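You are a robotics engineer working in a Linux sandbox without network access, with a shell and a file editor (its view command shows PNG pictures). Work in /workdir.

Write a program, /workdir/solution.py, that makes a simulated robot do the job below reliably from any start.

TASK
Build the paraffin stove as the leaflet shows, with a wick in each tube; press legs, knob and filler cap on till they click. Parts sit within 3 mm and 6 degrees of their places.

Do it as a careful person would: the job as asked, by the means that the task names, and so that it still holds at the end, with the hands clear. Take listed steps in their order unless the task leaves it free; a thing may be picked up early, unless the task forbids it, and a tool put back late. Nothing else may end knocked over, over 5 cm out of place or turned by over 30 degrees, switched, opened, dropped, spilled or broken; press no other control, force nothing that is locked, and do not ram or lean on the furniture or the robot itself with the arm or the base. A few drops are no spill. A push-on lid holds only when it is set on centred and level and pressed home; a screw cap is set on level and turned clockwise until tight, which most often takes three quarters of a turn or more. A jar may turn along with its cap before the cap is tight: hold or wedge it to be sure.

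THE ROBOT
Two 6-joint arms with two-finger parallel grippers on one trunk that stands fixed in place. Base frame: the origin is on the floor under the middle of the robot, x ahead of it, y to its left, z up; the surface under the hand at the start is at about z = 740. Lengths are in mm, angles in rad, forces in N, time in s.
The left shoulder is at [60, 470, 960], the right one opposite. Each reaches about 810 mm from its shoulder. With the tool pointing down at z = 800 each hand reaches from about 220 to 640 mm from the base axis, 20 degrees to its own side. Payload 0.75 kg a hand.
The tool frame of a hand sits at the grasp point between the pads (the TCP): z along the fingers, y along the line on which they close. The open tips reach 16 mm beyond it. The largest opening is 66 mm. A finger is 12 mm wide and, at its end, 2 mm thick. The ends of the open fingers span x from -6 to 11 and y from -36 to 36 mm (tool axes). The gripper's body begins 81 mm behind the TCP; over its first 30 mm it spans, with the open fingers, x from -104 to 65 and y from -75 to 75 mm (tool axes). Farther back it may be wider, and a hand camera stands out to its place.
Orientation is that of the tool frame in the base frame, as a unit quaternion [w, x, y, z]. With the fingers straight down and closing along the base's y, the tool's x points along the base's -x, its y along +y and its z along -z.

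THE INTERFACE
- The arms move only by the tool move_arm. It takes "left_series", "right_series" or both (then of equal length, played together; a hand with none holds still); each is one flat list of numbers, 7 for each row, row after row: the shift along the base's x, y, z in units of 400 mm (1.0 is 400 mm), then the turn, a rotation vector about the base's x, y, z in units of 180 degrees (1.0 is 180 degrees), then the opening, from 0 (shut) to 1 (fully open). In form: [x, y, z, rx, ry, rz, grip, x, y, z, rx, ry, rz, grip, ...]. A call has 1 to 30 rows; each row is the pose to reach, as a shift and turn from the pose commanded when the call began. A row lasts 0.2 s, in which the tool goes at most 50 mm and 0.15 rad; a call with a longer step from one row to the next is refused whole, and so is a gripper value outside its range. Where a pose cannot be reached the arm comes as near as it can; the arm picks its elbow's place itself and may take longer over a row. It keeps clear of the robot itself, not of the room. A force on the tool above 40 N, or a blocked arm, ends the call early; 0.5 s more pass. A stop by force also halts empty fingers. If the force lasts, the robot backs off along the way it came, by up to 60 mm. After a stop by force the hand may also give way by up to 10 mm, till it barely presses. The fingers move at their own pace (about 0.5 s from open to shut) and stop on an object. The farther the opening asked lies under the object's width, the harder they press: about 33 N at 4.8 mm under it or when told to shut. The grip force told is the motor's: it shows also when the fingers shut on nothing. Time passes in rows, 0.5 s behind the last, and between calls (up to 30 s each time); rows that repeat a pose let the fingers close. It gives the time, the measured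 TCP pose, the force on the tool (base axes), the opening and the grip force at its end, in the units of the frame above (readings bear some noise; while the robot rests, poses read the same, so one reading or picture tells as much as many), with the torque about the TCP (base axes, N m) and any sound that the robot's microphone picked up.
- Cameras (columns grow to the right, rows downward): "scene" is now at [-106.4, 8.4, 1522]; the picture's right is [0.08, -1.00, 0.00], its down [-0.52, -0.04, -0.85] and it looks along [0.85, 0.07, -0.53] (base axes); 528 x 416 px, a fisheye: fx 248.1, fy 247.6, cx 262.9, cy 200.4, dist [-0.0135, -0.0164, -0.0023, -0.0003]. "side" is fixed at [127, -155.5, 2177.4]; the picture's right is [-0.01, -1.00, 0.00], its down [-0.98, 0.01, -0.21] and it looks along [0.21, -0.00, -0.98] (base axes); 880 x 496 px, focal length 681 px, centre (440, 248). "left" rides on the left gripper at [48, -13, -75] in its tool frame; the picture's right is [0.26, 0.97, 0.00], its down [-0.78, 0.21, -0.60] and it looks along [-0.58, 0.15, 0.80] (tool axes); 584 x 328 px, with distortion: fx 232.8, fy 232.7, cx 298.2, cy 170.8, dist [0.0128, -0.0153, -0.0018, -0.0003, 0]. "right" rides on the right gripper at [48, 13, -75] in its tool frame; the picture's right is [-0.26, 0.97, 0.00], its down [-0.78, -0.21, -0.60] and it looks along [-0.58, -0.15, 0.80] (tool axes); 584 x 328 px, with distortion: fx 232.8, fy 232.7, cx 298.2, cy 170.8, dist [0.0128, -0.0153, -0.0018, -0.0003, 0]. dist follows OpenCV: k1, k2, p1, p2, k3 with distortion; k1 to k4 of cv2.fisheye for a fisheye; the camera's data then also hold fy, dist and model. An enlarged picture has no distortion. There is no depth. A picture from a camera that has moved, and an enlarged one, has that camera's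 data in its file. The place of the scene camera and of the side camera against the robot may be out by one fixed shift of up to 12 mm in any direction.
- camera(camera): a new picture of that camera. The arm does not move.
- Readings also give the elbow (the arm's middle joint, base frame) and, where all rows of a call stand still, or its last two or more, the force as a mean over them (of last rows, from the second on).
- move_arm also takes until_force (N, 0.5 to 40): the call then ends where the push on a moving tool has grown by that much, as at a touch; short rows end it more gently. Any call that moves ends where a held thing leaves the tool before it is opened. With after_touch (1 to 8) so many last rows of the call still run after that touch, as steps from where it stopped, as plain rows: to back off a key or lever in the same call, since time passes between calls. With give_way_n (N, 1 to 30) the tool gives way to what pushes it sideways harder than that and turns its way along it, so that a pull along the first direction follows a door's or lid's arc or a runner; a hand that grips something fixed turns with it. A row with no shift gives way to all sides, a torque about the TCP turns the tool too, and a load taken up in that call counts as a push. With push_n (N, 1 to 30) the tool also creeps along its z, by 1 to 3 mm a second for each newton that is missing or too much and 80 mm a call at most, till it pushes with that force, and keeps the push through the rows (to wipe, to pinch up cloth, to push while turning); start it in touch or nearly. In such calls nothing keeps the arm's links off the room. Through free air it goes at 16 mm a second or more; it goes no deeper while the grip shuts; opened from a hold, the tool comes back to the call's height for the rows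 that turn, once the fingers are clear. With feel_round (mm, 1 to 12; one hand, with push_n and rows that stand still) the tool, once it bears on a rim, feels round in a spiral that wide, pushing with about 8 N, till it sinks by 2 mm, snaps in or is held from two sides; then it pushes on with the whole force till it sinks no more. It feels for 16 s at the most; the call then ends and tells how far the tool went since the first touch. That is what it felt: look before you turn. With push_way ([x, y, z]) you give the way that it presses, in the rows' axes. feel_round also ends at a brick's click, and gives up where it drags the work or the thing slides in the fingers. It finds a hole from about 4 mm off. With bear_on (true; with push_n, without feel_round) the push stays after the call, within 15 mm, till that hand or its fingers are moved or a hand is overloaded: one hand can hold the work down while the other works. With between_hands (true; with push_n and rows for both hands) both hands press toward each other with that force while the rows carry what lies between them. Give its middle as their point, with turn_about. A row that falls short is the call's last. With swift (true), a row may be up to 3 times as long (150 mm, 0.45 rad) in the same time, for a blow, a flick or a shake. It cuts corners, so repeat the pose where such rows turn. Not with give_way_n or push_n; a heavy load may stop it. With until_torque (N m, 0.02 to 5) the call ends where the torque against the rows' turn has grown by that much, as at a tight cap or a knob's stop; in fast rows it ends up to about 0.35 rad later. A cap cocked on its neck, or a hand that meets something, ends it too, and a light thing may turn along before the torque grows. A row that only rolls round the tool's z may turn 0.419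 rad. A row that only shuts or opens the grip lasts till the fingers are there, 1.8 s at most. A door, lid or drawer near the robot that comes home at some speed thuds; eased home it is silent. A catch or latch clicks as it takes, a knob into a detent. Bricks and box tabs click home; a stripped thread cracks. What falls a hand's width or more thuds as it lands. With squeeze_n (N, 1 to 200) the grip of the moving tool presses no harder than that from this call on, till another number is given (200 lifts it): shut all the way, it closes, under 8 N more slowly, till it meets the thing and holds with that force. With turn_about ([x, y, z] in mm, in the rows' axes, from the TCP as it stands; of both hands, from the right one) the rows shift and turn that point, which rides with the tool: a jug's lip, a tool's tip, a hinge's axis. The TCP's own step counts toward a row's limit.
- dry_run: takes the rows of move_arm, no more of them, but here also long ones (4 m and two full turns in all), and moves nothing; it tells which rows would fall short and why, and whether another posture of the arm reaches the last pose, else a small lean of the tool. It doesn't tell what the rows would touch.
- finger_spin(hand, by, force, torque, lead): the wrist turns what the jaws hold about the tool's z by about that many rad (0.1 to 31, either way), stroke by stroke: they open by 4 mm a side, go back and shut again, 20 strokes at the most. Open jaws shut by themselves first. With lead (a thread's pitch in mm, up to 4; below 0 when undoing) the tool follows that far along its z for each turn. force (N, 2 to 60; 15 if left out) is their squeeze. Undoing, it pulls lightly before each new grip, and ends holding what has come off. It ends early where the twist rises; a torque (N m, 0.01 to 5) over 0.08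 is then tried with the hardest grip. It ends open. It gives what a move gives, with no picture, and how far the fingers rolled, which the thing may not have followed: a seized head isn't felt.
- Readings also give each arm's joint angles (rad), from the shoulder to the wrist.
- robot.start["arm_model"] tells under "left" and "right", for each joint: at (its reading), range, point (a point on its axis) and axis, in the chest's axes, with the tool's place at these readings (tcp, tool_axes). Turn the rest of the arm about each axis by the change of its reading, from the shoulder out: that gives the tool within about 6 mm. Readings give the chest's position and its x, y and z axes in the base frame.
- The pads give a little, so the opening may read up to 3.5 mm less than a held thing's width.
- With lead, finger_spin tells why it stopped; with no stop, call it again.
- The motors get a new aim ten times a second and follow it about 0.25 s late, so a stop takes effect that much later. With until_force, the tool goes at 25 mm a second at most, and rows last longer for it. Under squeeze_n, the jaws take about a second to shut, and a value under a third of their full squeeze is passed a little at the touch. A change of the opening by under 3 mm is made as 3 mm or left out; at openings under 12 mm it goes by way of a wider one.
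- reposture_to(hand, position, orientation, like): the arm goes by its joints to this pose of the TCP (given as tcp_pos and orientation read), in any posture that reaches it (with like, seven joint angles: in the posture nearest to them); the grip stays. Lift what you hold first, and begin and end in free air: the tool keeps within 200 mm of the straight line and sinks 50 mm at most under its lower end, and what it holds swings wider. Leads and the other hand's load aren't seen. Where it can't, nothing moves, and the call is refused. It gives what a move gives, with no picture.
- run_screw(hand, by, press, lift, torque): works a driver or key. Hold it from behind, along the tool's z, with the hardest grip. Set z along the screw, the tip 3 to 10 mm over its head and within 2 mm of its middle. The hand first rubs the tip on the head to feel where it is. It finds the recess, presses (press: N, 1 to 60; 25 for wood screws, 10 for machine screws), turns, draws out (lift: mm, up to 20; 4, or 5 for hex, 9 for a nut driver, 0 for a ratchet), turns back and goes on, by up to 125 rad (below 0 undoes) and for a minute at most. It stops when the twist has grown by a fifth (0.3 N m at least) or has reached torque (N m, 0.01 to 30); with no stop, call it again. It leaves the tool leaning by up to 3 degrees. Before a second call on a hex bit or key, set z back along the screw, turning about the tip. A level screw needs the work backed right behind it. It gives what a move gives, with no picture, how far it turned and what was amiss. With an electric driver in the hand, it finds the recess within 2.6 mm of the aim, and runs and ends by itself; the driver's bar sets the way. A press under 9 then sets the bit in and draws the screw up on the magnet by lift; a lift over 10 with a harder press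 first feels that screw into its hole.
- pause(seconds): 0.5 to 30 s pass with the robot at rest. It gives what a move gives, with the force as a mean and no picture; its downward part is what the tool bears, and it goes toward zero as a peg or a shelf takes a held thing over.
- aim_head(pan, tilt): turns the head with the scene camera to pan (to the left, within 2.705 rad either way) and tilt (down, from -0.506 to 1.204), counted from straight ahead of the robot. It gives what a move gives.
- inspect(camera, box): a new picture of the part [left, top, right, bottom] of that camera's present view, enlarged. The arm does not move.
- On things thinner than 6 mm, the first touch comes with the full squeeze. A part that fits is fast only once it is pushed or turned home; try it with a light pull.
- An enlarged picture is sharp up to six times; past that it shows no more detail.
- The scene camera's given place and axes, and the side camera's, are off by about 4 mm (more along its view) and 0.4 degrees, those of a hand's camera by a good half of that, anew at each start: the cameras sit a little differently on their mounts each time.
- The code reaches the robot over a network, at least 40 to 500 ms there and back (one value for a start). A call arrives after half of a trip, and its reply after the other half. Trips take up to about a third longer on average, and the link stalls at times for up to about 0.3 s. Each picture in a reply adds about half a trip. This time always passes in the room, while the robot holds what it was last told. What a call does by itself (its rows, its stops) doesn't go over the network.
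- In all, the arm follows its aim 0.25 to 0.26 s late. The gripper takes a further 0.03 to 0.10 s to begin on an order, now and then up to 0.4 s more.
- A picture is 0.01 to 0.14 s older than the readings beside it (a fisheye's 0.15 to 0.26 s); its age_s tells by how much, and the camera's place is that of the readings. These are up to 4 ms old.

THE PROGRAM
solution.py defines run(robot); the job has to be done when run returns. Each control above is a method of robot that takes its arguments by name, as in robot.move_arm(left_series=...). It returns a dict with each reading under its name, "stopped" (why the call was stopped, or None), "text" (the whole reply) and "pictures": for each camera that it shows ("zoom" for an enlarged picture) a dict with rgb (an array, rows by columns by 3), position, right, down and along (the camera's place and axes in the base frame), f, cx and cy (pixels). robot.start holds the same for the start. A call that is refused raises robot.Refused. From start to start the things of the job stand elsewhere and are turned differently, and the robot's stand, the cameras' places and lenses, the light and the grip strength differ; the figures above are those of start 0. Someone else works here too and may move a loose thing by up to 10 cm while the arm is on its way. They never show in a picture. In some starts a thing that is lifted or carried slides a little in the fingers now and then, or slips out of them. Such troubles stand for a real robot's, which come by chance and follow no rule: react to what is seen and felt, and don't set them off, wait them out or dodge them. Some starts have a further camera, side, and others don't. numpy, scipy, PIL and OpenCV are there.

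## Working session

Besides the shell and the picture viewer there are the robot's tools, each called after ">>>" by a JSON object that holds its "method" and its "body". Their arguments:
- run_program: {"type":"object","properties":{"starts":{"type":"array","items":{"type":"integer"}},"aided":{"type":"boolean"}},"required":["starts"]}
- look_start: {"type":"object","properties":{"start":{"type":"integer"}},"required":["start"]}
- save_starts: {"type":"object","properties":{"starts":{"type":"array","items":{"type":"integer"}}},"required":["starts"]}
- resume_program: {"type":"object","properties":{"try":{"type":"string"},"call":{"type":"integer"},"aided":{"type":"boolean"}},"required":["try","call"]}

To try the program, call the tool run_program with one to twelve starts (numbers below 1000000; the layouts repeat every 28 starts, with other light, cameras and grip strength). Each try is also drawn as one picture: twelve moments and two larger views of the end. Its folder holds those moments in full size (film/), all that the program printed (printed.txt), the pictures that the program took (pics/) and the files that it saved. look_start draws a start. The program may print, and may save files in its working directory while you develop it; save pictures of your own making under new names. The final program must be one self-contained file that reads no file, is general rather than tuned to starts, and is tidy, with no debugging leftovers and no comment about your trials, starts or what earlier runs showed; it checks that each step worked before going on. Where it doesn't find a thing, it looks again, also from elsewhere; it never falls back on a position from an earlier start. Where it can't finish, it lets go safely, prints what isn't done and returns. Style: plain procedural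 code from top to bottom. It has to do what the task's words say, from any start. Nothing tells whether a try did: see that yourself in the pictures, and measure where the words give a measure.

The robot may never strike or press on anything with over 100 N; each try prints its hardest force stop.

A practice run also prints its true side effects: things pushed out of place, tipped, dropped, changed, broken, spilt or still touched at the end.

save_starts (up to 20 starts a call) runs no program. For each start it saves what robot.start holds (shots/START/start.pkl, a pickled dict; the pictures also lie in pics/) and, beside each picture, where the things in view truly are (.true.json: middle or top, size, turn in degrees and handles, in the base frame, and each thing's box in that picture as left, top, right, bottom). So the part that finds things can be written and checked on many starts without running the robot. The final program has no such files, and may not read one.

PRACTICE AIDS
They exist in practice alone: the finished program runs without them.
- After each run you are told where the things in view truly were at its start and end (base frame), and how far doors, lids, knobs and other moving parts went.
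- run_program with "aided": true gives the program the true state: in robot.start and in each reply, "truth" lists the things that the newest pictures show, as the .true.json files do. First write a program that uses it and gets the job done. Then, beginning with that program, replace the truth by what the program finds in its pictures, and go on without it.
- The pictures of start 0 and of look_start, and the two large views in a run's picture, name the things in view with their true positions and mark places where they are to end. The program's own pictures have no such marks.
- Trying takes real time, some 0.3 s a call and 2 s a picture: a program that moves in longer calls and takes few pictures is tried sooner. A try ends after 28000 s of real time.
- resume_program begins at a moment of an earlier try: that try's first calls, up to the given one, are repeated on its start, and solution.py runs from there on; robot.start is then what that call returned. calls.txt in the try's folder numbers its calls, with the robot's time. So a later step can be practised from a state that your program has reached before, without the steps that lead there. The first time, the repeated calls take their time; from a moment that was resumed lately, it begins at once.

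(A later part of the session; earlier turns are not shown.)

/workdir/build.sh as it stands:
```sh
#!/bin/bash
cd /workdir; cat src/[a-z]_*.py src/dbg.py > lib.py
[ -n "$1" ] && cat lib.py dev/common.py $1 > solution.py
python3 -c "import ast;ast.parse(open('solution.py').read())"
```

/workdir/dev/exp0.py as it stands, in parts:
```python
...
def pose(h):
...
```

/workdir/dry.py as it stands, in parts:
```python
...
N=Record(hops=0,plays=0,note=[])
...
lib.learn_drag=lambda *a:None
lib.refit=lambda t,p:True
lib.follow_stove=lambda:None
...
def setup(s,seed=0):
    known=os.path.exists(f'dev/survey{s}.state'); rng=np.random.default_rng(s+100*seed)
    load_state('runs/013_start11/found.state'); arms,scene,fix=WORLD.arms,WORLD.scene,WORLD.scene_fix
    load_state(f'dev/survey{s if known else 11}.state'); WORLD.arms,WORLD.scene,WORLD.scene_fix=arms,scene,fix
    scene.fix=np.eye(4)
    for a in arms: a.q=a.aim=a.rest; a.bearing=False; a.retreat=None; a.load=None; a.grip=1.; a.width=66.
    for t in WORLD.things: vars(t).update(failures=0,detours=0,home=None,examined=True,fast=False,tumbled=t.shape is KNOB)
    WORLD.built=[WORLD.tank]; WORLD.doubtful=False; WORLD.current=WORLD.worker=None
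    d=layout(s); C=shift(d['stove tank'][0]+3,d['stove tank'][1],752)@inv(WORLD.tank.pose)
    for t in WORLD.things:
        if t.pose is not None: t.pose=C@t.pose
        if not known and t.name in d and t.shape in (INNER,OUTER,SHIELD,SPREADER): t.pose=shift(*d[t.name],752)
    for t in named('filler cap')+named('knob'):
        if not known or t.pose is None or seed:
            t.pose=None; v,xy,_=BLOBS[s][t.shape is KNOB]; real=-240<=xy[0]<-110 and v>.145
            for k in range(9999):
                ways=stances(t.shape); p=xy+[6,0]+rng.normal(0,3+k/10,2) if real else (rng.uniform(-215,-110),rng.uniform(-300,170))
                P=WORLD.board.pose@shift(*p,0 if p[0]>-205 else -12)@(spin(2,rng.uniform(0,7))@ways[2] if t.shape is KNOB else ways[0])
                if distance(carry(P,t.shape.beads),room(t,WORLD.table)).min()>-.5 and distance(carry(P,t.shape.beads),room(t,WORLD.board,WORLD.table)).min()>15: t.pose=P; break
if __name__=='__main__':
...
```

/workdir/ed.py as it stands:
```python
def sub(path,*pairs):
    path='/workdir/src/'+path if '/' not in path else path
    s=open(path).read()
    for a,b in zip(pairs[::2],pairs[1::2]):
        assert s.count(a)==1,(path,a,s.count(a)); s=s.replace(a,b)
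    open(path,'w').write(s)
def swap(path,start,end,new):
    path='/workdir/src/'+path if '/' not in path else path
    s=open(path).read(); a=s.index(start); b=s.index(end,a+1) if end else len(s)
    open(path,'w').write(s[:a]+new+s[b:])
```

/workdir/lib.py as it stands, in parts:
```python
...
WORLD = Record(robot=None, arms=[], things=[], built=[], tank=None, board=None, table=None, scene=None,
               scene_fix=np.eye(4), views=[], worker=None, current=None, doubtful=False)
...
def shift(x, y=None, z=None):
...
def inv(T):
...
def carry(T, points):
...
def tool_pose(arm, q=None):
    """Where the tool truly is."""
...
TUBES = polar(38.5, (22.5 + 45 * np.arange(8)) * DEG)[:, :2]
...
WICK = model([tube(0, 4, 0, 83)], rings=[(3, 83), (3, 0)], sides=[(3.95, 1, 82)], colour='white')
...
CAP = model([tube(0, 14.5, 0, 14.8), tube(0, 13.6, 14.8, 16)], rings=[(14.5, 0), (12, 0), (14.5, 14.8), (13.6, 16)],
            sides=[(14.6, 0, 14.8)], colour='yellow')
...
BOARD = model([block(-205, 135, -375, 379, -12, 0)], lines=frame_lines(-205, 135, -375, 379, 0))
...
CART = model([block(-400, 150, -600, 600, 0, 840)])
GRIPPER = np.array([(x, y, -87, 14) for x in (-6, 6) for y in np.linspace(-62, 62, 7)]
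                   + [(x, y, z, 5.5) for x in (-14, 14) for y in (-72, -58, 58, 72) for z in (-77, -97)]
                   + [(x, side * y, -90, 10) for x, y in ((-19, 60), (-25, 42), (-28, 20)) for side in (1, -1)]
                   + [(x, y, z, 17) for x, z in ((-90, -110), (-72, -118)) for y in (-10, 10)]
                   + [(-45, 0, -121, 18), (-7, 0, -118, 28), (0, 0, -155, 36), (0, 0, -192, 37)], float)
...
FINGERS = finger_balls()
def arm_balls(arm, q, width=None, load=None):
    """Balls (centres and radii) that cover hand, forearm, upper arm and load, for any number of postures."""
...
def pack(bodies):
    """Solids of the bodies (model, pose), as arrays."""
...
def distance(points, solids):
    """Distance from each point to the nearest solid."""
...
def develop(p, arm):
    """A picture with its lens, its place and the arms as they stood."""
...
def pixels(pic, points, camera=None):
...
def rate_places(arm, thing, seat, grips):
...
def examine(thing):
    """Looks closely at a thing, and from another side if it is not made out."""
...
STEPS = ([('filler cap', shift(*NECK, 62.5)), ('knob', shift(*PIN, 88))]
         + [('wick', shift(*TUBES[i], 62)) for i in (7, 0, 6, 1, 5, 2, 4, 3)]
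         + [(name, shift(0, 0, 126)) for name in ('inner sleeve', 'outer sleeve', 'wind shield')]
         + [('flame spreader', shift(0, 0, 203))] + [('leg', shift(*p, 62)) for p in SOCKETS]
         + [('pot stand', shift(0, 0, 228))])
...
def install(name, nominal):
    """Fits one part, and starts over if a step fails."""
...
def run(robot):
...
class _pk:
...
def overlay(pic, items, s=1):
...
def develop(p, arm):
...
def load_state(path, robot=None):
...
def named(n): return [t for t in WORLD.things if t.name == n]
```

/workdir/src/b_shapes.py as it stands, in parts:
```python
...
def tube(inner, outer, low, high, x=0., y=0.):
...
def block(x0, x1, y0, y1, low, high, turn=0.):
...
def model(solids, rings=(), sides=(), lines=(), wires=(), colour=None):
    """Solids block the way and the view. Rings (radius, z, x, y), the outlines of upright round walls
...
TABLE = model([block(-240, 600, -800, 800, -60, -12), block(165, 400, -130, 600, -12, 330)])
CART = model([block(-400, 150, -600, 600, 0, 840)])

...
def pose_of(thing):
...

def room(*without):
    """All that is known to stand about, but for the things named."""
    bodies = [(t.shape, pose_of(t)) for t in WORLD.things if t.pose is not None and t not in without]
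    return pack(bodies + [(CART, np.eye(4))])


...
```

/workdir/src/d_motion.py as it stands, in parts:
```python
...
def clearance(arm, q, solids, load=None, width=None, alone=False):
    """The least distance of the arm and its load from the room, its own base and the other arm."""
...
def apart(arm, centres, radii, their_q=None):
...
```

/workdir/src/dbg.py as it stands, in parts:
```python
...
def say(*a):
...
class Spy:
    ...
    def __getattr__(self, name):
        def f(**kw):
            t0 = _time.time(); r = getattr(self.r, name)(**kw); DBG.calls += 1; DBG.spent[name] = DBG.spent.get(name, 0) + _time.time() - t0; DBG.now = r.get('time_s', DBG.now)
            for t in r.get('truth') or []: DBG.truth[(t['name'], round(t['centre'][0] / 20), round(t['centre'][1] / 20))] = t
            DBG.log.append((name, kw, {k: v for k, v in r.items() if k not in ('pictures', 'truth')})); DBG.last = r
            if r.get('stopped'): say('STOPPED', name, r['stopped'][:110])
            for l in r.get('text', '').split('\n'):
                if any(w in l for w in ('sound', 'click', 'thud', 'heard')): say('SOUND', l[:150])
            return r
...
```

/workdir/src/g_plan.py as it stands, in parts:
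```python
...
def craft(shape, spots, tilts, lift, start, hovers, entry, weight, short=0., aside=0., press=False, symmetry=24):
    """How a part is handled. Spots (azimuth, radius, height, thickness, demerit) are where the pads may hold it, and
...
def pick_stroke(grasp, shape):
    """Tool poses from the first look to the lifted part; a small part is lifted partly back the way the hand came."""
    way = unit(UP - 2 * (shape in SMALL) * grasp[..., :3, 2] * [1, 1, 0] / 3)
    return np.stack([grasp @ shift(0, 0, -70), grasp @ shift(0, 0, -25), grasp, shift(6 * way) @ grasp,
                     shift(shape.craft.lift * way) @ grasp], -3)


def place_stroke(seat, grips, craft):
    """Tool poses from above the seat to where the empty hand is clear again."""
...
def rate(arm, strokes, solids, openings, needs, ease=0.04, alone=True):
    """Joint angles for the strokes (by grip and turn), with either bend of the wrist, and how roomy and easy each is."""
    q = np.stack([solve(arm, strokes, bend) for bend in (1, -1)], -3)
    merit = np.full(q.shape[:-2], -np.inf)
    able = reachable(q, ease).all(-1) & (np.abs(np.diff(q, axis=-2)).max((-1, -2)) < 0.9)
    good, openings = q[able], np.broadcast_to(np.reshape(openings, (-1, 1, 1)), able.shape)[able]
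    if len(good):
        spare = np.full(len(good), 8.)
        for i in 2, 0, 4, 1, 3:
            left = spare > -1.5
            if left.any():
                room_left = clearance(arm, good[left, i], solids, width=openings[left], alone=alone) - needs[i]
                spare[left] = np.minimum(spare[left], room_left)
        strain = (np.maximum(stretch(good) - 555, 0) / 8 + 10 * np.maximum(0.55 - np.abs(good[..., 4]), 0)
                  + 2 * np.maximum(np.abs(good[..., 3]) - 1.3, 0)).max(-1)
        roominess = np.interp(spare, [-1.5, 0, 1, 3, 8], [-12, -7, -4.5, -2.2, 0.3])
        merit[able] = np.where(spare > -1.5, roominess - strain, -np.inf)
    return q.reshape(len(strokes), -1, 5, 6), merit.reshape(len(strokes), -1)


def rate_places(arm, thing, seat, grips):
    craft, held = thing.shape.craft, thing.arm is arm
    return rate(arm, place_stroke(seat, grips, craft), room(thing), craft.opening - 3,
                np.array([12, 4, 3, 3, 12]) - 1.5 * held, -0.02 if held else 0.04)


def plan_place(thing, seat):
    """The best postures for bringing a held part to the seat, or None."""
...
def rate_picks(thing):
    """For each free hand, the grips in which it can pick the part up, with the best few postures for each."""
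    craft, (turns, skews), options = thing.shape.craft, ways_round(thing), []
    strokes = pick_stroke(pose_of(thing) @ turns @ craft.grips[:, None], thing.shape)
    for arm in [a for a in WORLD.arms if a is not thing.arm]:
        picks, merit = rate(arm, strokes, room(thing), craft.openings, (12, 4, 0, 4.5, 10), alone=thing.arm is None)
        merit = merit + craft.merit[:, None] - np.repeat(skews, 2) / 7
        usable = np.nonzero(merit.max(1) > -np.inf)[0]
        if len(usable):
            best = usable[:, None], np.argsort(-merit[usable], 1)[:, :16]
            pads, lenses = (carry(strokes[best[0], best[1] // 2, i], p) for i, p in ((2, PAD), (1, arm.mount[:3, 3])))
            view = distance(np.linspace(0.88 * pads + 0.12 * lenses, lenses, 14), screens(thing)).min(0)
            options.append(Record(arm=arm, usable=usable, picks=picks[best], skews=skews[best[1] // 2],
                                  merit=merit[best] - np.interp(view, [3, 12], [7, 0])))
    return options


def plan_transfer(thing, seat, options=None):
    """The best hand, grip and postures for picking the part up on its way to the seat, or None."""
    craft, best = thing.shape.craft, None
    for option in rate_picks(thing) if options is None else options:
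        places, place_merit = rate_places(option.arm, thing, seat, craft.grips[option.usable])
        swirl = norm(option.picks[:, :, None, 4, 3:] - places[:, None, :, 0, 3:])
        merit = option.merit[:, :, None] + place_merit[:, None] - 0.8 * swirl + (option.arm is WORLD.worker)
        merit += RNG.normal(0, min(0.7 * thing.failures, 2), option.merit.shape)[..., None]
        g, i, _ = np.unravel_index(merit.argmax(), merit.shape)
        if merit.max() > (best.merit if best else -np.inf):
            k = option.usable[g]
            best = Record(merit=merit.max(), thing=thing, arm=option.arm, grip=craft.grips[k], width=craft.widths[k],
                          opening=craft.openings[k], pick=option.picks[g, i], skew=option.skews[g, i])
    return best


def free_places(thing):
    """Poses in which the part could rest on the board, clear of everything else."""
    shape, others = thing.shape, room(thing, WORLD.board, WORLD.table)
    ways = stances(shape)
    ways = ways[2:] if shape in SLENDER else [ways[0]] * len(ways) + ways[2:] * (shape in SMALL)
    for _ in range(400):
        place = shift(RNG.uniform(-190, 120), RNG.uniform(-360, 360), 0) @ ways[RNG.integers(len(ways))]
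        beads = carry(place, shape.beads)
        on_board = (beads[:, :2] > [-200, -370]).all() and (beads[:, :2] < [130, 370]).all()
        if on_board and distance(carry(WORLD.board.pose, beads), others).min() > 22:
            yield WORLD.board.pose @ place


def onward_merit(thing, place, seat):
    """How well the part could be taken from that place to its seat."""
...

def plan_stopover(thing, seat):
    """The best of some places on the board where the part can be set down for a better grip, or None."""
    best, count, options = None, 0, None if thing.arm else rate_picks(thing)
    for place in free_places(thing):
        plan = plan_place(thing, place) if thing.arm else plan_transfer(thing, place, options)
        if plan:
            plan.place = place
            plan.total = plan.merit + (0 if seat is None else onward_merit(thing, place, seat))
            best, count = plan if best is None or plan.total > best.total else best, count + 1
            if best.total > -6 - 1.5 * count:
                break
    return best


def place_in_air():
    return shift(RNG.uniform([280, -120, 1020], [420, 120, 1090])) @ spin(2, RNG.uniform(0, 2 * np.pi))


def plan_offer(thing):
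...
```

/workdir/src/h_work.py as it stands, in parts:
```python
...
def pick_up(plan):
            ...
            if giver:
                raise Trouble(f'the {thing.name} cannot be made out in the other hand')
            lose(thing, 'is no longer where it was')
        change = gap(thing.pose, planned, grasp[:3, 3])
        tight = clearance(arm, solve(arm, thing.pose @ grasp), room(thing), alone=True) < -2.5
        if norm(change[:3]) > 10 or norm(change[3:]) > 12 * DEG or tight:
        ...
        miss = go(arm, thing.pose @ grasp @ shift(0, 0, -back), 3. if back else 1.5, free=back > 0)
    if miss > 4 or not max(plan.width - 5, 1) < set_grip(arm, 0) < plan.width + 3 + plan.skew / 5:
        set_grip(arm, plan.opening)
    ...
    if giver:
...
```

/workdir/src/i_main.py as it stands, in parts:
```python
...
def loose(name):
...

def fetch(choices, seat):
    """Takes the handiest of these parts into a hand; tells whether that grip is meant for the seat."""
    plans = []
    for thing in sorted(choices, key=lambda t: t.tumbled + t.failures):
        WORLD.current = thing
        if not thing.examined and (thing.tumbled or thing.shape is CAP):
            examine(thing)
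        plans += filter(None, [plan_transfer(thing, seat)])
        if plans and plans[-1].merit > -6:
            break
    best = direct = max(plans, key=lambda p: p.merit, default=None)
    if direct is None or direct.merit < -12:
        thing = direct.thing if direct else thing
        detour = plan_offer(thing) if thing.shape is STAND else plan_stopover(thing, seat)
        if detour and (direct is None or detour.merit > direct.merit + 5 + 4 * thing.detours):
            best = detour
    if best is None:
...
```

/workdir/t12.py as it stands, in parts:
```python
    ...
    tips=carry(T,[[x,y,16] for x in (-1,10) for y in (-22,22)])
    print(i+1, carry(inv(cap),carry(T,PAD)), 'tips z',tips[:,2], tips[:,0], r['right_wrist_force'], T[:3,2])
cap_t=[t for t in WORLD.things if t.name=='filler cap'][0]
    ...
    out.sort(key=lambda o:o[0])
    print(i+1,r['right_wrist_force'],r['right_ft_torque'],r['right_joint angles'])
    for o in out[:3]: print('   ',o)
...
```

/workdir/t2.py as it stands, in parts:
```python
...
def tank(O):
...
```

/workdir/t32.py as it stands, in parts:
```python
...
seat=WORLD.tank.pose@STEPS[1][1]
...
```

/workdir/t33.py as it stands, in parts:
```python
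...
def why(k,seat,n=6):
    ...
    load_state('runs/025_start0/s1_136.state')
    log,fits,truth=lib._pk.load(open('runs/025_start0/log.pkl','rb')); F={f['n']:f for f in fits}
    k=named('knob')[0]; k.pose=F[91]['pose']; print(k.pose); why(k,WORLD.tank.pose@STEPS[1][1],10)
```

```bash
cd /workdir && cat > t34.py <<'E'
from t33 import *
load_state('runs/025_start0/s1_136.state')
G=lib._pk.load(open('runs/025_start0/glides.pkl','rb')); arm=WORLD.arms[1]; k=named('knob')[0]
for g in G:
    if 146<=g['call']<=163:
        out=[]
        for q in g['goal'],g['q']:
            c,r=arm_balls(arm,q,34); d=distance(c,pack([(BOARD,WORLD.board.pose)]))-r; i=d.argmin(); out+=[round(d[i],1),i,carry(inv(WORLD.board.pose),c[i])[[0,2]]]
        print(g['call'],g['by'],tool_pose(arm,g['goal'])[:3,2],*out,'miss',g['miss'][:3])
E
python3 t34.py
```

```text
146 go<pick_up [ 0.24 -0.1  -0.97] 25.8 1 [-207.77   26.82] 26.3 1 [-207.75   27.3 ] miss [0.01 0.04 0.42]
148 go<pick_up [ 0.24 -0.1  -0.97] 1.6 1 [-201.98    2.69] 17.4 5 [-206.18   18.54] miss [-1.08  8.36 15.93]
150 go<pick_up [ 0.24 -0.1  -0.97] 1.6 1 [-201.98    2.69] 17.2 5 [-206.02   18.36] miss [-1.04  9.27 15.77]
153 withdraw<back_off [ 0.24 -0.09 -0.97] 71.2 1 [-218.1    71.17] 70.6 1 [-218.15   70.57] miss [-0.07 -0.05 -0.54]
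157 go<pick_up [ 0.24 -0.1  -0.97] 25.9 1 [-207.73   26.94] 26.1 1 [-208.26   27.09] miss [-0.55 -0.1   0.12]
159 go<pick_up [ 0.24 -0.1  -0.97] 1.5 1 [-201.93    2.6 ] 10.7 5 [-203.11   11.84] miss [2.35 3.66 9.21]
161 go<pick_up [ 0.24 -0.1  -0.97] 1.5 1 [-201.93    2.6 ] 2.6 5 [-202.92    3.76] miss [2.96 0.94 1.2 ]
162 go<pick_up [ 0.24 -0.1  -0.97] 1.5 1 [-201.93    2.6 ] 2.6 5 [-203.14    3.78] miss [2.82 0.32 1.21]
```

```bash
cd /workdir && cat > t34.py <<'E'
from t33 import *
load_state('runs/025_start0/s1_136.state')
G=lib._pk.load(open('runs/025_start0/glides.pkl','rb')); arm=WORLD.arms[1]; k=named('knob')[0]
log,fits,truth=lib._pk.load(open('runs/025_start0/log.pkl','rb'))
for g in G:
    if g['call'] in (146,148,150,157,159,161,162):
        q=g['q']; c,r=arm_balls(arm,q,34); out=[]
        for n,s,T in [(t.name,t.shape,t.pose) for t in WORLD.things if t.pose is not None]+[('cart',CART,np.eye(4))]:
            d=distance(c,pack([(s,T)]))-r; out.append((round(float(d.min()),1),n,int(d.argmin()),c[d.argmin()].round()))
        print(g['call'],'q',q,'goal-q',(g['goal']-q)*1000,*sorted(out,key=lambda o:o[0])[:3], 'apart',apart(arm,c,r).round())
print(tool_pose(arm,q))
for i in 146,148,150,159,161: r=log[i-1][2]; print(i,r['right_wrist_force'],r['right_ft_torque'],r['right_elbow'],r['text'][r['text'].find('stopped'):][:420] if r['stopped'] else '')
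E
python3 t34.py | sed "s/array//g"; grep -n "hardest\|force stop" -r runs/025_start0/*.txt | head -3
```

```text
146 q [ 1.07  0.34  2.17 -0.43  0.7   0.22] goal-q [-1.37  2.32 -2.72  5.47  2.62 -4.58] (3.4, 'cart', 115, ([  50., -488.,  913.])) (10.3, 'knob', 4, ([ 246., -199.,  769.])) (26.3, 'board', 1, ([ 283., -202.,  779.])) apart 172.0
148 q [ 1.06  0.37  2.16 -0.46  0.64  0.19] goal-q [-13.    46.97   0.43 -16.56 -13.84  56.32] (3.9, 'cart', 115, ([  49., -489.,  914.])) (5.7, 'knob', 4, ([ 251., -193.,  761.])) (17.4, 'board', 5, ([ 284., -205.,  770.])) apart 170.0
150 q [ 1.06  0.37  2.16 -0.46  0.64  0.19] goal-q [-13.26  46.24   1.24 -17.49 -10.67  65.2 ] (3.9, 'cart', 115, ([  49., -489.,  914.])) (6.0, 'knob', 4, ([ 251., -193.,  760.])) (17.2, 'board', 5, ([ 285., -204.,  770.])) apart 170.0
157 q [ 1.07  0.34  2.17 -0.43  0.7   0.21] goal-q [-2.23  1.6  -2.82  3.76  1.69 -2.4 ] (3.4, 'cart', 115, ([  50., -488.,  913.])) (10.5, 'knob', 4, ([ 246., -199.,  769.])) (26.1, 'board', 1, ([ 282., -202.,  778.])) apart 173.0
159 q [ 1.05  0.39  2.16 -0.47  0.64  0.22] goal-q [ -0.78  24.54   4.36  -5.01 -12.49  27.67] (2.0, 'knob', 4, ([ 255., -198.,  754.])) (4.3, 'cart', 115, ([  48., -489.,  914.])) (10.7, 'board', 5, ([ 288., -210.,  763.])) apart 168.0
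161 q [ 1.04  0.41  2.16 -0.47  0.62  0.26] goal-q [ 6.76  1.98  3.43  0.88  3.22 -6.43] (2.6, 'board', 5, ([ 288., -213.,  755.])) (3.5, 'knob', 16, ([ 250., -199.,  755.])) (4.7, 'cart', 115, ([  48., -490.,  915.])) apart 169.0
162 q [ 1.04  0.41  2.16 -0.47  0.63  0.26] goal-q [ 7.11  1.82  3.8  -0.91 -0.1  -9.24] (2.6, 'board', 5, ([ 288., -214.,  755.])) (3.4, 'knob', 16, ([ 250., -200.,  755.])) (4.8, 'cart', 115, ([  48., -490.,  915.])) apart 169.0
[[  -0.39   -0.89    0.24  271.42]
 [  -0.92    0.38   -0.09 -197.15]
 [  -0.01   -0.26   -0.97  765.09]
 [   0.      0.      0.      1.  ]]
146 [0.8, 0.9, -0.6] [-0.11, 0.05, -0.07] [134.9, -333.1, 1223.1] 
148 [-0.1, 0.6, 7.9] [0.71, 0.86, 0.47] [139.1, -327.8, 1219.1] stopped in row 4 (right hand): the force on the tool passed its limit at 40 N (the readings are from after the stop) (hand on the robot's body); the commanded pose is now the measured one
150 [-0.9, 0.7, 7.5] [0.31, 0.92, 0.24] [139.1, -327.0, 1218.9] stopped in row 4 (right hand): the force on the tool passed its limit at 40 N (the readings are from after the stop) (hand on the robot's body); the commanded pose is now the measured one
159 [9.5, 7.5, -8.6] [0.28, 0.07, 0.03] [144.0, -323.0, 1215.1] stopped in row 4 (right hand): the force on the tool passed its limit at 40 N (the readings are from after the stop) (hand on the robot's body); the commanded pose is now the measured one
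161 [2.8, -1.3, -0.3] [0.32, 0.41, -0.07] [148.2, -319.0, 1211.0] 
```

```bash
cd /workdir && cat >> t34.py <<'E'
for g in G:
    if g['call'] in (146,148,159,161,162):
        c,r=arm_balls(arm,g['q'],34); n=len(FINGERS)+len(GRIPPER)+2; i=np.argsort(c[:n,0]-r[:n])[:4]; print(g['call'],[(int(j),*c[j].round().tolist(),float(r[j])) for j in i])
import json
ims=[]
for name in 'scene','side':
    J=json.load(open(f'start0/pics/000_{name}.json')); J['rgb']=cv2.imread(f'start0/pics/000_{name}.png')[:,:,::-1]
    p=develop(J,None); items=[]
    for x,z,col in (150,840,(0,255,0)),(185,840,(0,0,255)),(185,900,(255,0,0)):
        items.append((pixels(p,[[x,y,z] for y in range(-600,601,20)],p.given),col))
    ims.append(overlay(p,items,1.7 if name=='scene' else 1.02))
W=max(i.shape[1] for i in ims)
cv2.imwrite('pics/a.png',np.vstack([cv2.copyMakeBorder(i,0,0,0,W-i.shape[1],0) for i in ims]))
E
python3 t34.py | tail -5; python3 - <<'E'
import glob,re,collections
from lib import *; import lib
for f in sorted(glob.glob('/workdir/runs/*/log.pkl')):
    try: L=lib._pk.load(open(f,'rb'))
    except Exception as e: continue
    log=L[0] if isinstance(L,tuple) else L
    c=collections.Counter(r['stopped'][r['stopped'].find('):')+2:][:150] for n,k,r in log if isinstance(r,dict) and r.get('stopped'))
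    if c: print(f[14:-8],dict(c))
E
```

```text
146 [(83, 170.0, -173.0, 864.0, 5.5), (82, 174.0, -175.0, 844.0, 5.5), (67, 184.0, -170.0, 857.0, 14.0), (60, 188.0, -159.0, 857.0, 14.0)]
148 [(83, 173.0, -173.0, 855.0, 5.5), (82, 178.0, -175.0, 836.0, 5.5), (67, 187.0, -170.0, 848.0, 14.0), (75, 182.0, -147.0, 855.0, 5.5)]
159 [(83, 177.0, -174.0, 848.0, 5.5), (82, 182.0, -176.0, 829.0, 5.5), (67, 191.0, -171.0, 841.0, 14.0), (75, 187.0, -148.0, 848.0, 5.5)]
161 [(83, 179.0, -174.0, 840.0, 5.5), (82, 183.0, -176.0, 821.0, 5.5), (67, 193.0, -171.0, 833.0, 14.0), (60, 198.0, -160.0, 833.0, 14.0)]
162 [(83, 179.0, -174.0, 840.0, 5.5), (82, 184.0, -176.0, 821.0, 5.5), (67, 193.0, -171.0, 833.0, 14.0), (60, 198.0, -160.0, 833.0, 14.0)]Traceback (most recent call last):
  File "<stdin>", line 7, in <module>
    self.update(iterable, **kwds)
    ~~~~~~~~~~~^^^^^^^^^^^^^^^^^^
    _count_elements(self, iterable)
    ~~~~~~~~~~~~~~~^^^^^^^^^^^^^^^^
  File "<stdin>", line 7, in <genexpr>
ValueError: too many values to unpack (expected 3)
```

View /workdir/pics/a.png

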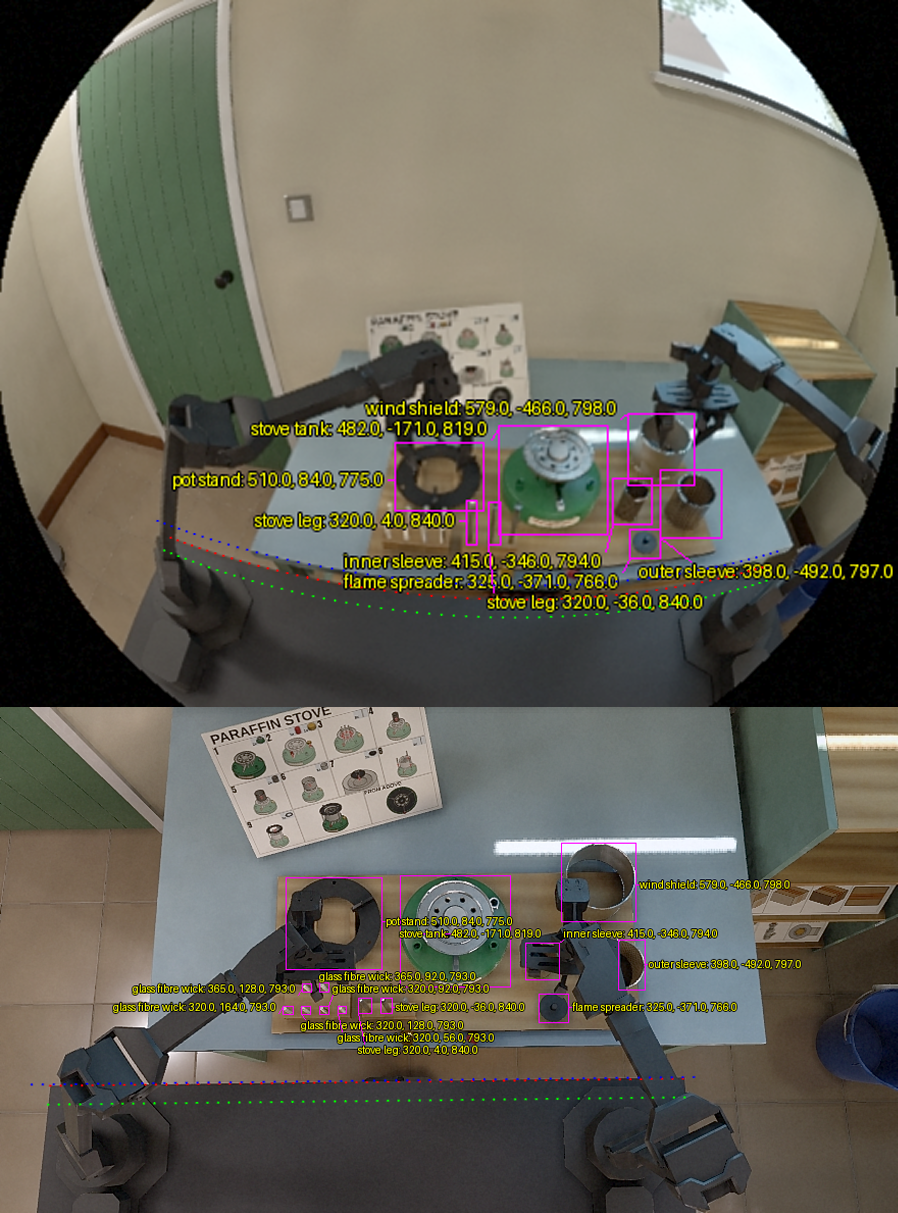

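```bash
cd /workdir && cat > /tmp/e4.py <<'E'
from ed import *
sub('src/b_shapes.py','CART = model([block(-400, 150, -600, 600, 0, 840)])','CART = model([block(-400, 186, -610, 610, 0, 845)] + [tube(0, 120, 845, 870, 60, y) for y in (-470, 470)])',
'''def room(*without):
    """All that is known to stand about, but for the things named."""
    bodies = [(t.shape, pose_of(t)) for t in WORLD.things if t.pose is not None and t not in without]
    return pack(bodies + [(CART, np.eye(4))])
''','''def room(*without, margin=0.):
    """All that is known to stand about, but for the things named; it may be made wider by a margin."""
    bodies = [(t.shape, pose_of(t)) for t in WORLD.things if t.pose is not None and t not in without]
    solids = pack(bodies + [(CART, np.eye(4))])
    solids.half[:2] += margin
    return solids
''')
sub('src/g_plan.py','''                room_left = clearance(arm, good[left, i], solids, width=openings[left], alone=alone) - needs[i]
                spare[left] = np.minimum(spare[left], room_left)
''','''                least = clearance(arm, good[left, i], solids, width=openings[left], alone=alone)
                spare[left] = np.minimum(spare[left], least - needs[i] if needs[i] else 2.5 * least)
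''','''    """Joint angles for the strokes (by grip and turn), with either bend of the wrist, and how roomy and easy each is."""
''','''    """Joint angles for the strokes (by grip and turn), with either bend of the wrist, and how roomy and easy each
    is. Needs is the room wanted at each pose of a stroke; 0 lets the fingertips come close to the board."""
''','''grasp, shift(6 * way) @ grasp,
                     shift(shape.craft.lift * way) @ grasp], -3)''','''grasp, shift(20 * way) @ grasp,
                     shift(shape.craft.lift * way) @ grasp], -3)''',
'''        picks, merit = rate(arm, strokes, room(thing), craft.openings, (12, 4, 0, 4.5, 10), alone=thing.arm is None)
''','''        picks, merit = rate(arm, strokes, room(thing, margin=2), craft.openings, (10, 3, 0, 2, 8), alone=not thing.arm)
''','''    craft, held = thing.shape.craft, thing.arm is arm
    return rate(arm, place_stroke(seat, grips, craft), room(thing), craft.opening - 3,
                np.array([12, 4, 3, 3, 12]) - 1.5 * held, -0.02 if held else 0.04)
''','''    craft, held = thing.shape.craft, thing.arm is arm
    needs = np.array([12, 4, 3, 3, 12]) - 1.5 * held
    needs[2] *= seat[2, 3] > WORLD.board.pose[2, 3] + 35
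    return rate(arm, place_stroke(seat, grips, craft), room(thing), craft.opening - 3, needs, -0.02 if held else 0.04)
''')
sub('src/dbg.py',"say('STOPPED', name, r['stopped'][:110])","say('STOPPED', name, r['stopped'].replace('the force on the tool passed its limit at', 'F').replace('(the readings are from after the stop)', '')[:110])")
E
PYTHONPATH=. python3 /tmp/e4.py; ./build.sh; python3 t32.py | head -12 | sed 's/np.float64//g;s/np.int64//g'
```

```text
True [418.95 156.05 762.2 ] [-0.6  0.8  0. ] 3.331801176071167
True [418.14 157.49 761.43] [-0.61  0.79  0.05] 2.200026035308838
    None
    ('left', (-16.5), 90, (24), (30), (28), array([-0.26,  0.  , -0.96]))
    time 0.8005971908569336 5.873881101608276
    None
    ('left', (-16.7), 75, (19), (32), (28), array([-0.21, -0.3 , -0.93]))
    time 0.7164654731750488 5.188300371170044
    ('right', (-20.7), 90, (19), (32), (28), array([ 0.17, -0.2 , -0.97]))
    ('right', (-4.9), 90, (24), (37), (14), array([-0., -0., -1.]))
    time 0.7317330837249756 6.324032545089722
[0]   fit1 LEG [570] sc 0.70 n 112 [-0.24  0.27  0.84] [-0.04  0.29  0.  ]
```

```bash
cd /workdir && cat > /tmp/e5.py <<'E'
from ed import *
swap('src/g_plan.py','def plan_stopover','def place_in_air','''def plan_stopover(thing, seat):
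    """The best of some places on the board where the part can be set down for a better grip, or None."""
    plans, best, options = [], None, None if thing.arm else rate_picks(thing)
    for place in free_places(thing):
        plan = plan_place(thing, place) if thing.arm else plan_transfer(thing, place, options)
        if plan:
            plan.place = place
            plans.append(plan)
        if len(plans) == 24:
            break
    for plan in sorted(plans, key=lambda p: -p.merit):
        if best is None or plan.merit - 4 > best.total:
            plan.total = plan.merit + (0 if seat is None else onward_merit(thing, plan.place, seat))
            best = plan if best is None or plan.total > best.total else best
    return best


''')
sub('src/g_plan.py','for _ in range(400):','for _ in range(600):','others).min() > 22:','others).min() > 18:')
sub('/workdir/dry.py','WORLD.board,WORLD.table)).min()>15','WORLD.board,WORLD.table)).min()>1','lib.refit=lambda t,p:True','lib.refit=lambda t,p:True')
E
PYTHONPATH=. python3 /tmp/e5.py; ./build.sh; python3 t32.py | head -11 | sed 's/np.float64//g;s/np.int64//g'; (for seed in 1 2; do N=2 SEED=$seed timeout 280 python3 dry.py 1 5 9 19 20 24 0 23 27 > /tmp/d$seed.txt 2>&1 & done; wait); cat /tmp/d1.txt /tmp/d2.txt | cut -c1-200
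```

```text
True [418.95 156.05 762.2 ] [-0.6  0.8  0. ] 2.831181049346924
True [418.14 157.49 761.43] [-0.61  0.79  0.05] 2.1587600708007812
    None
    ('left', (-11.4), 90, (24), (30), (28), array([-0.26,  0.  , -0.96]))
    time 0.7419493198394775 2.7880256175994873
    None
    ('left', (-12.0), 90, (24), (30), (28), array([-0.25, -0.05, -0.97]))
    time 0.7752633094787598 3.379589319229126
    ('right', (-20.7), 90, (19), (32), (28), array([ 0.17, -0.2 , -0.97]))
    ('right', (-3.9), 90, (24), (37), (14), array([-0., -0., -1.]))
    time 0.7530221939086914 8.949425220489502
1 [-182  -30] [-182   40] 16s hops 26 plays 24 fi:r-7 kn:r-10
5 [-205  -64] [-227   98] 59s hops 25 plays 33 fi:r-7 kn:l-6 STOPOVER l-3
9 [-136 -146] [-176   46] 52s hops 32 plays 33 fi:r-6 kn:r-5 STOPOVER r-3
19 [-177 -111] [-184   62] 10s hops 17 plays 24 fi:r-9 kn:l-7
20 [-124 -275] [-113  173] 35s hops 26 plays 33 fi:r-8 kn:l-10 STOPOVER l-9
24 [-177   53] [-219  145] 67s hops 28 plays 33 fi:r-10 kn:l-11 STOPOVER l-6
0 [-127  -22] [-203  -30] 11s hops 26 plays 24 fi:r-6 kn:r-5
1 [-174  -25] [-190   35] 16s hops 24 plays 24 fi:r-7 kn:r-3
5 [-120 -195] [-220   96] 157s hops 33 plays 42 fi:r-0 STOPOVER r-6 kn:l-8 STOPOVER r-6
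9 [-185  -28] [-182   44] 79s hops 27 plays 33 fi:r-4 kn:r-6 STOPOVER r-5
```

```bash
cd /workdir && cat > /tmp/e6.py <<'E'
from ed import *
sub('src/g_plan.py','np.broadcast_to(np.reshape(openings, (-1, 1, 1)), able.shape)[able]','np.broadcast_to(np.expand_dims(openings, -1), able.shape)[able]',
'''    for arm in [a for a in WORLD.arms if a is not thing.arm]:
        picks, merit = rate(arm, strokes, room(thing, margin=2), craft.openings,''','''    openings = craft.openings[:, None] + 0.28 * skews
    for arm in [a for a in WORLD.arms if a is not thing.arm]:
        picks, merit = rate(arm, strokes, room(thing, margin=2), openings,''',
'opening=craft.openings[k], pick=option.picks[g, i], skew=option.skews[g, i])','pick=option.picks[g, i], skew=option.skews[g, i],\n                          opening=craft.openings[k] + 0.28 * option.skews[g, i])',
"plan.width + 3 + plan.skew / 5" if 0 else 'def plan_transfer','def plan_transfer')
sub('src/h_work.py','plan.width + 3 + plan.skew / 5','plan.width + 3 + 0.25 * plan.skew')
E
PYTHONPATH=. python3 /tmp/e6.py; ./build.sh; python3 t32.py | head -11 | sed 's/np.float64//g;s/np.int64//g'; cat > t35.py <<'E'
import cProfile,pstats,sys
sys.argv=['x']
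from dry import *
setup(5,2)
def f():
    for name,nom in STEPS[:2]: lib.install(name,nom)
cProfile.run('f()','/tmp/prof'); print(N.note); pstats.Stats('/tmp/prof').sort_stats('cumtime').print_stats(22)
E
python3 t35.py | cut -c1-130 | tail -32
```

```text
True [418.95 156.05 762.2 ] [-0.6  0.8  0. ] 2.4978606700897217
True [418.14 157.49 761.43] [-0.61  0.79  0.05] 2.241075277328491
    None
    ('left', (-14.9), 90, (19), (32.0), (0), array([-0.23, -0.12, -0.96]))
    time 0.7345428466796875 3.1720166206359863
    None
    ('left', (-18.5), 75, (19), (32.84), (28), array([-0.21, -0.3 , -0.93]))
    time 0.7347431182861328 5.361077785491943
    ('right', (-18.6), 75, (19), (39.84), (28), array([-0.04, -0.36, -0.93]))
    ('right', (-3.7), 90, (24), (40.92), (14), array([-0., -0., -1.]))
    time 0.7442731857299805 9.001575708389282
Wed Dec 30 22:53:58 2026    /tmp/prof

         2982387 function calls (2982379 primitive calls) in 61.348 seconds

   Ordered by: cumulative time
   List reduced from 269 to 22 due to restriction <22>

   ncalls  tottime  percall  cumtime  percall filename:lineno(function)
        1    0.000    0.000   61.348   61.348 {built-in method builtins.exec}
        1    0.000    0.000   61.348   61.348 <string>:1(<module>)
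        1    0.000    0.000   61.348   61.348 /workdir/t35.py:5(f)
        2    0.000    0.000   61.348   30.674 /workdir/lib.py:1930(install)
        4    0.000    0.000   61.348   15.337 /workdir/lib.py:1907(attempt)
     2710    1.191    0.000   56.410    0.021 /workdir/lib.py:774(clearance)
      680    0.136    0.000   55.164    0.081 /workdir/lib.py:1312(rate)
      215    0.105    0.000   54.974    0.256 /workdir/lib.py:1365(plan_transfer)
        4    0.002    0.001   53.582   13.395 /workdir/lib.py:1404(plan_stopover)
     4923   26.655    0.005   51.639    0.010 /workdir/lib.py:302(distance)
       49    0.001    0.000   43.577    0.889 /workdir/lib.py:1395(onward_merit)
       55    0.025    0.000   42.576    0.774 /workdir/lib.py:1347(rate_picks)
        4    0.000    0.000   32.758    8.189 /workdir/lib.py:1871(fetch)
        2    0.000    0.000   26.142   13.071 /workdir/dry.py:35(set_down)
        2    0.000    0.000   26.142   13.071 /workdir/lib.py:1786(set_down)
   142255   17.348    0.000   17.348    0.000 {method 'reduce' of 'numpy.ufunc' objects}
      570    0.008    0.000   13.860    0.024 /workdir/lib.py:1333(rate_places)
    30419    8.476    0.000    8.624    0.000 /workdir/lib.py:298(local)
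    34973    0.028    0.000    7.398    0.000 {method 'max' of 'numpy.ndarray' objects}
    34376    0.031    0.000    4.840    0.000 {method 'sum' of 'numpy.ndarray' objects}
```

```bash
cd /workdir && python3 - <<'E'
from ed import *
sub('src/g_plan.py','''key=lambda p: -p.merit):
        if best is None or plan.merit - 4 > best.total:''','''key=lambda p: -p.merit)[:12]:
        if best is None or plan.merit - 5 > best.total:''')
E
./build.sh; (N=99 timeout 500 python3 dry.py 0 4 22 > /tmp/d1.txt 2>&1 & N=99 timeout 500 python3 dry.py 20 11 3 > /tmp/d2.txt 2>&1; wait); cat /tmp/d1.txt /tmp/d2.txt | cut -c1-330
```

```text
0 [-218   99] [-228  -28] 77s hops 137 plays 219 fi:r-4 kn:r-7 wi:r-1 wi:r-1 wi:r-6 wi:r-2 wi:r-5 wi:l-5 wi:r-3 wi:r-2 in:r1 ou:r-1 wi:r-1 fl:r1 le:r-1 le:r1 le:r1 po:l-4 r-12 HANDED
4 [-200  -60] [-165 -115] 68s hops 135 plays 215 fi:r-3 kn:r0 wi:l-6 wi:l-4 wi:l-6 wi:l-2 wi:l-5 wi:l-1 wi:l-2 wi:l-1 in:r-0 ou:r-3 wi:r-3 fl:r0 le:r-5 le:r-1 le:r0 po:l-11
22 [-192 -116] [-200    5] 112s hops 167 plays 241 fi:r-2 kn:r-5 wi:r-3 wi:l-5 wi:l-5 STOPOVER l-4 STOPOVER r-14 wi:l-4 wi:l-6 wi:l-3 wi:l-3 wi:r-20 in:r1 ou:r-2 wi:r-3 fl:r1 le:r-3 le:r-1 le:r1 po:l-1 r-10 HANDED
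20 [-199  115] [-116  174] 98s hops 139 plays 230 fi:l-14 STOPOVER r-7 kn:l-8 wi:l-6 wi:l-4 wi:l-6 wi:l-3 wi:l-3 wi:l-2 wi:l-1 wi:l-1 in:r-0 ou:r-5 wi:r-4 fl:r-1 le:r-8 le:l-0 le:r0 po:l-1 r-10 HANDED
11 [-202   -9] [-202  -68] 65s hops 117 plays 211 fi:r-5 kn:r-7 wi:l-4 wi:l-3 wi:l-5 wi:l-2 wi:l-4 wi:l-1 wi:l-2 wi:l-1 in:r-0 ou:r-3 wi:r-4 fl:r-0 le:r-6 le:r-1 le:r0 po:l-8
3 [-131  -29] [-199   22] 88s hops 143 plays 221 fi:r-5 kn:r-5 wi:r-2 wi:l-6 wi:r-13 wi:l-6 wi:l-7 wi:l-3 wi:l-4 wi:l-4 in:r0 ou:r-2 wi:r-2 fl:r1 le:r-2 le:r-0 le:r1 po:l-2 r-10 HANDED
```

```bash
cd /workdir && python3 - <<'E'
from ed import *
swap('src/i_main.py','def fetch','    if direct is None or','''def fetch(choices, seat):
    """Takes the handiest of these parts into a hand; tells whether that grip is meant for the seat. Of like parts
    a hand prefers those on its own side, which leaves the others to the other hand."""
    plans = []
    for thing in sorted(choices, key=lambda t: t.tumbled):
        if thing.tumbled and any(plan.merit > -8 for plan in plans):
            break
        WORLD.current = thing
        if not thing.examined and (thing.tumbled or thing.shape is CAP):
            examine(thing)
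        plans += filter(None, [plan_transfer(thing, seat)])
    middle = np.mean([t.pose[1, 3] for t in choices])
    best = direct = max(plans, default=None, key=lambda p: p.merit - 2 * p.thing.failures
                        + (p.thing.pose[1, 3] - middle) * p.arm.shoulder[1] / 12000)
''')
E
./build.sh; cat > t36.py <<'E'
from dry import *
a,b=int(sys.argv[1]),int(sys.argv[2])
for s in map(int,sys.argv[3:]):
    setup(s,0); out=[]; t0=time.time()
    for k,(name,nom) in enumerate(STEPS[:b]):
        N.note=[]
        if k<a:
            t=loose(name)[0]; t.pose=WORLD.tank.pose@nom; WORLD.built.append(t); continue
        try: lib.install(name,nom)
        except Trouble as e: out.append(name[:5]+" FAILED "+" ".join(N.note)[:90]); break
        out.append(' '.join(N.note))
    print(s,WORLD.tank.pose[:2,3].astype(int),f'{time.time()-t0:.0f}s',' | '.join(out),flush=True)
E
(timeout 570 python3 t36.py 2 10 22 3 0 16 1 2 5 6 7 8 9 10 > /tmp/d1.txt 2>&1 & timeout 570 python3 t36.py 2 10 12 13 14 15 17 18 19 21 23 24 25 26 27 > /tmp/d2.txt 2>&1; wait); cat /tmp/d1.txt /tmp/d2.txt | cut -c1-230
```

```text
22 [493 -99] 74s r-4 | l-5 | l-4 STOPOVER r-9 STOPOVER r-14 | l-3 | l-7 | l-2 | l-3 | l-3
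3 [ 486 -113] 51s r-3 | l-6 | l-8 STOPOVER r-10 | l-3 | l-8 | l-2 | l-4 | wick FAILED [trying again: the wick cannot be gripped where it is] [trying again: the wick cannot be g
0 [ 485 -171] 45s r-2 | r-1 | r-1 | r-3 | r-6 | r-4 | r-2 | r-7
16 [525 -55] 40s l-8 | l-4 | l-7 | l-1 | l-5 | l-1 | l-3 | l-1
1 [535   6] 41s l-5 | l-2 | l-3 | l-1 | l-2 | l-1 | l-2 | l-1
2 [ 485 -109] 48s r-4 | l-5 | l-7 STOPOVER r-11 | l-3 | l-7 | l-2 | l-4 | l-17
5 [487  55] 44s l-3 | l-1 | l-2 | l-1 | l-1 | l-1 | l-2 | l-2
6 [493 -55] 41s l-7 | l-2 | l-5 | l-2 | l-3 | l-1 | l-2 | l-1
7 [483 -70] 41s l-7 | l-2 | l-6 | l-2 | l-4 | l-1 | l-3 | l-1
8 [493  27] 41s l-3 | l-1 | l-2 | l-1 | l-1 | l-1 | l-2 | l-1
9 [491 -34] 39s l-5 | l-2 | l-4 | l-1 | l-3 | l-1 | l-2 | l-1
10 [495 -64] 49s l-7 | l-2 | l-6 | l-2 | l-4 | l-1 | l-3 | l-1
12 [488 -63] 45s l-7 | l-2 | l-5 | l-2 | l-3 | l-1 | l-3 | l-1
13 [537 -22] 45s l-7 | l-3 | l-5 | l-1 | l-4 | l-1 | l-2 | l-1
14 [532  42] 44s l-3 | l-2 | l-3 | l-1 | l-2 | l-1 | l-2 | l-2
15 [533 -20] 42s l-7 | l-3 | l-5 | l-1 | l-3 | l-1 | l-2 | l-1
17 [488 -71] 50s l-8 | l-2 | l-6 | l-2 | l-4 | l-1 | l-3 | l-1
18 [545  42] 40s l-4 | l-2 | l-3 | l-1 | l-2 | l-1 | l-2 | l-2
19 [483  45] 46s l-3 | l-1 | l-2 | l-1 | l-1 | l-1 | l-2 | l-1
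21 [492  35] 46s l-3 | l-1 | l-2 | l-1 | l-1 | l-1 | l-1 | l-2
23 [482  28] 46s l-3 | l-1 | l-2 | l-1 | l-1 | l-1 | l-2 | l-1
24 [531  -2] 38s l-5 | l-2 | l-4 | l-1 | l-2 | l-1 | l-2 | l-1
25 [497 -71] 42s l-8 | l-3 | l-7 | l-2 | l-4 | l-1 | l-3 | l-1
26 [533 -20] 42s l-7 | l-3 | l-5 | l-1 | l-3 | l-1 | l-2 | l-1
27 [489  44] 36s l-3 | l-1 | l-2 | l-1 | l-1 | l-1 | l-1 | l-2
```

```bash
cd /workdir && cat > t37.py <<'E'
from dry import *
from t33 import why
def named(n): return [t for t in WORLD.things if t.name == n]
setup(3,0)
for k,(name,nom) in enumerate(STEPS[:2]):
    t=loose(name)[0]; t.pose=WORLD.tank.pose@nom; WORLD.built.append(t)
print([(t.name,t.pose[:2,3].round()) for t in WORLD.things if t.name in ('leg','inner sleeve','flame spreader','pot stand')])
for t in loose('wick'):
    print(t.pose[:2,3].round(),[(o.arm.side,o.merit.max().round(1)) for o in rate_picks(t)])
t=loose('wick')[0]
for i in range(8):
    print(i,[(a.side,rate_places(a,t,WORLD.tank.pose@shift(*TUBES[i],62),WICK.craft.grips)[1].max().round(1)) for a in WORLD.arms])
why(loose('wick')[0],WORLD.tank.pose@STEPS[9][1],3);why(loose('wick')[1],WORLD.tank.pose@STEPS[9][1],3)
E
python3 t37.py | sed "s/np.float64//g;s/array//g;s/'//g" | cut -c1-220
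```

```text
[(pot stand, ([512., 142.])), (inner sleeve, ([ 418., -289.])), (flame spreader, ([ 302., -332.])), (leg, ([321., -17.])), (leg, ([321.,  23.])), (leg, ([321.,  63.]))]
[321. 115.] [(left, (-0.7)), (right, (-1.9))]
[366. 114.] [(left, (-0.7))]
[321. 151.] [(left, (-0.2)), (right, (-11.4))]
[366. 150.] [(left, (-0.7))]
[321. 187.] [(left, (-0.2))]
[366. 186.] [(left, (-0.7))]
[321. 223.] [(left, (0.3))]
[366. 222.] [(left, (0.3))]
0 [(left, (-4.2)), (right, (-0.5))]
1 [(left, (-2.3)), (right, (-0.1))]
2 [(left, (-0.6)), (right, (-0.1))]
3 [(left, (-1.7)), (right, (-0.1))]
4 [(left, (-2.9)), (right, (-0.3))]
5 [(left, (-6.2)), (right, (-0.1))]
6 [(left, (-inf)), (right, (-0.1))]
7 [(left, (-inf)), (right, (-0.1))]
```

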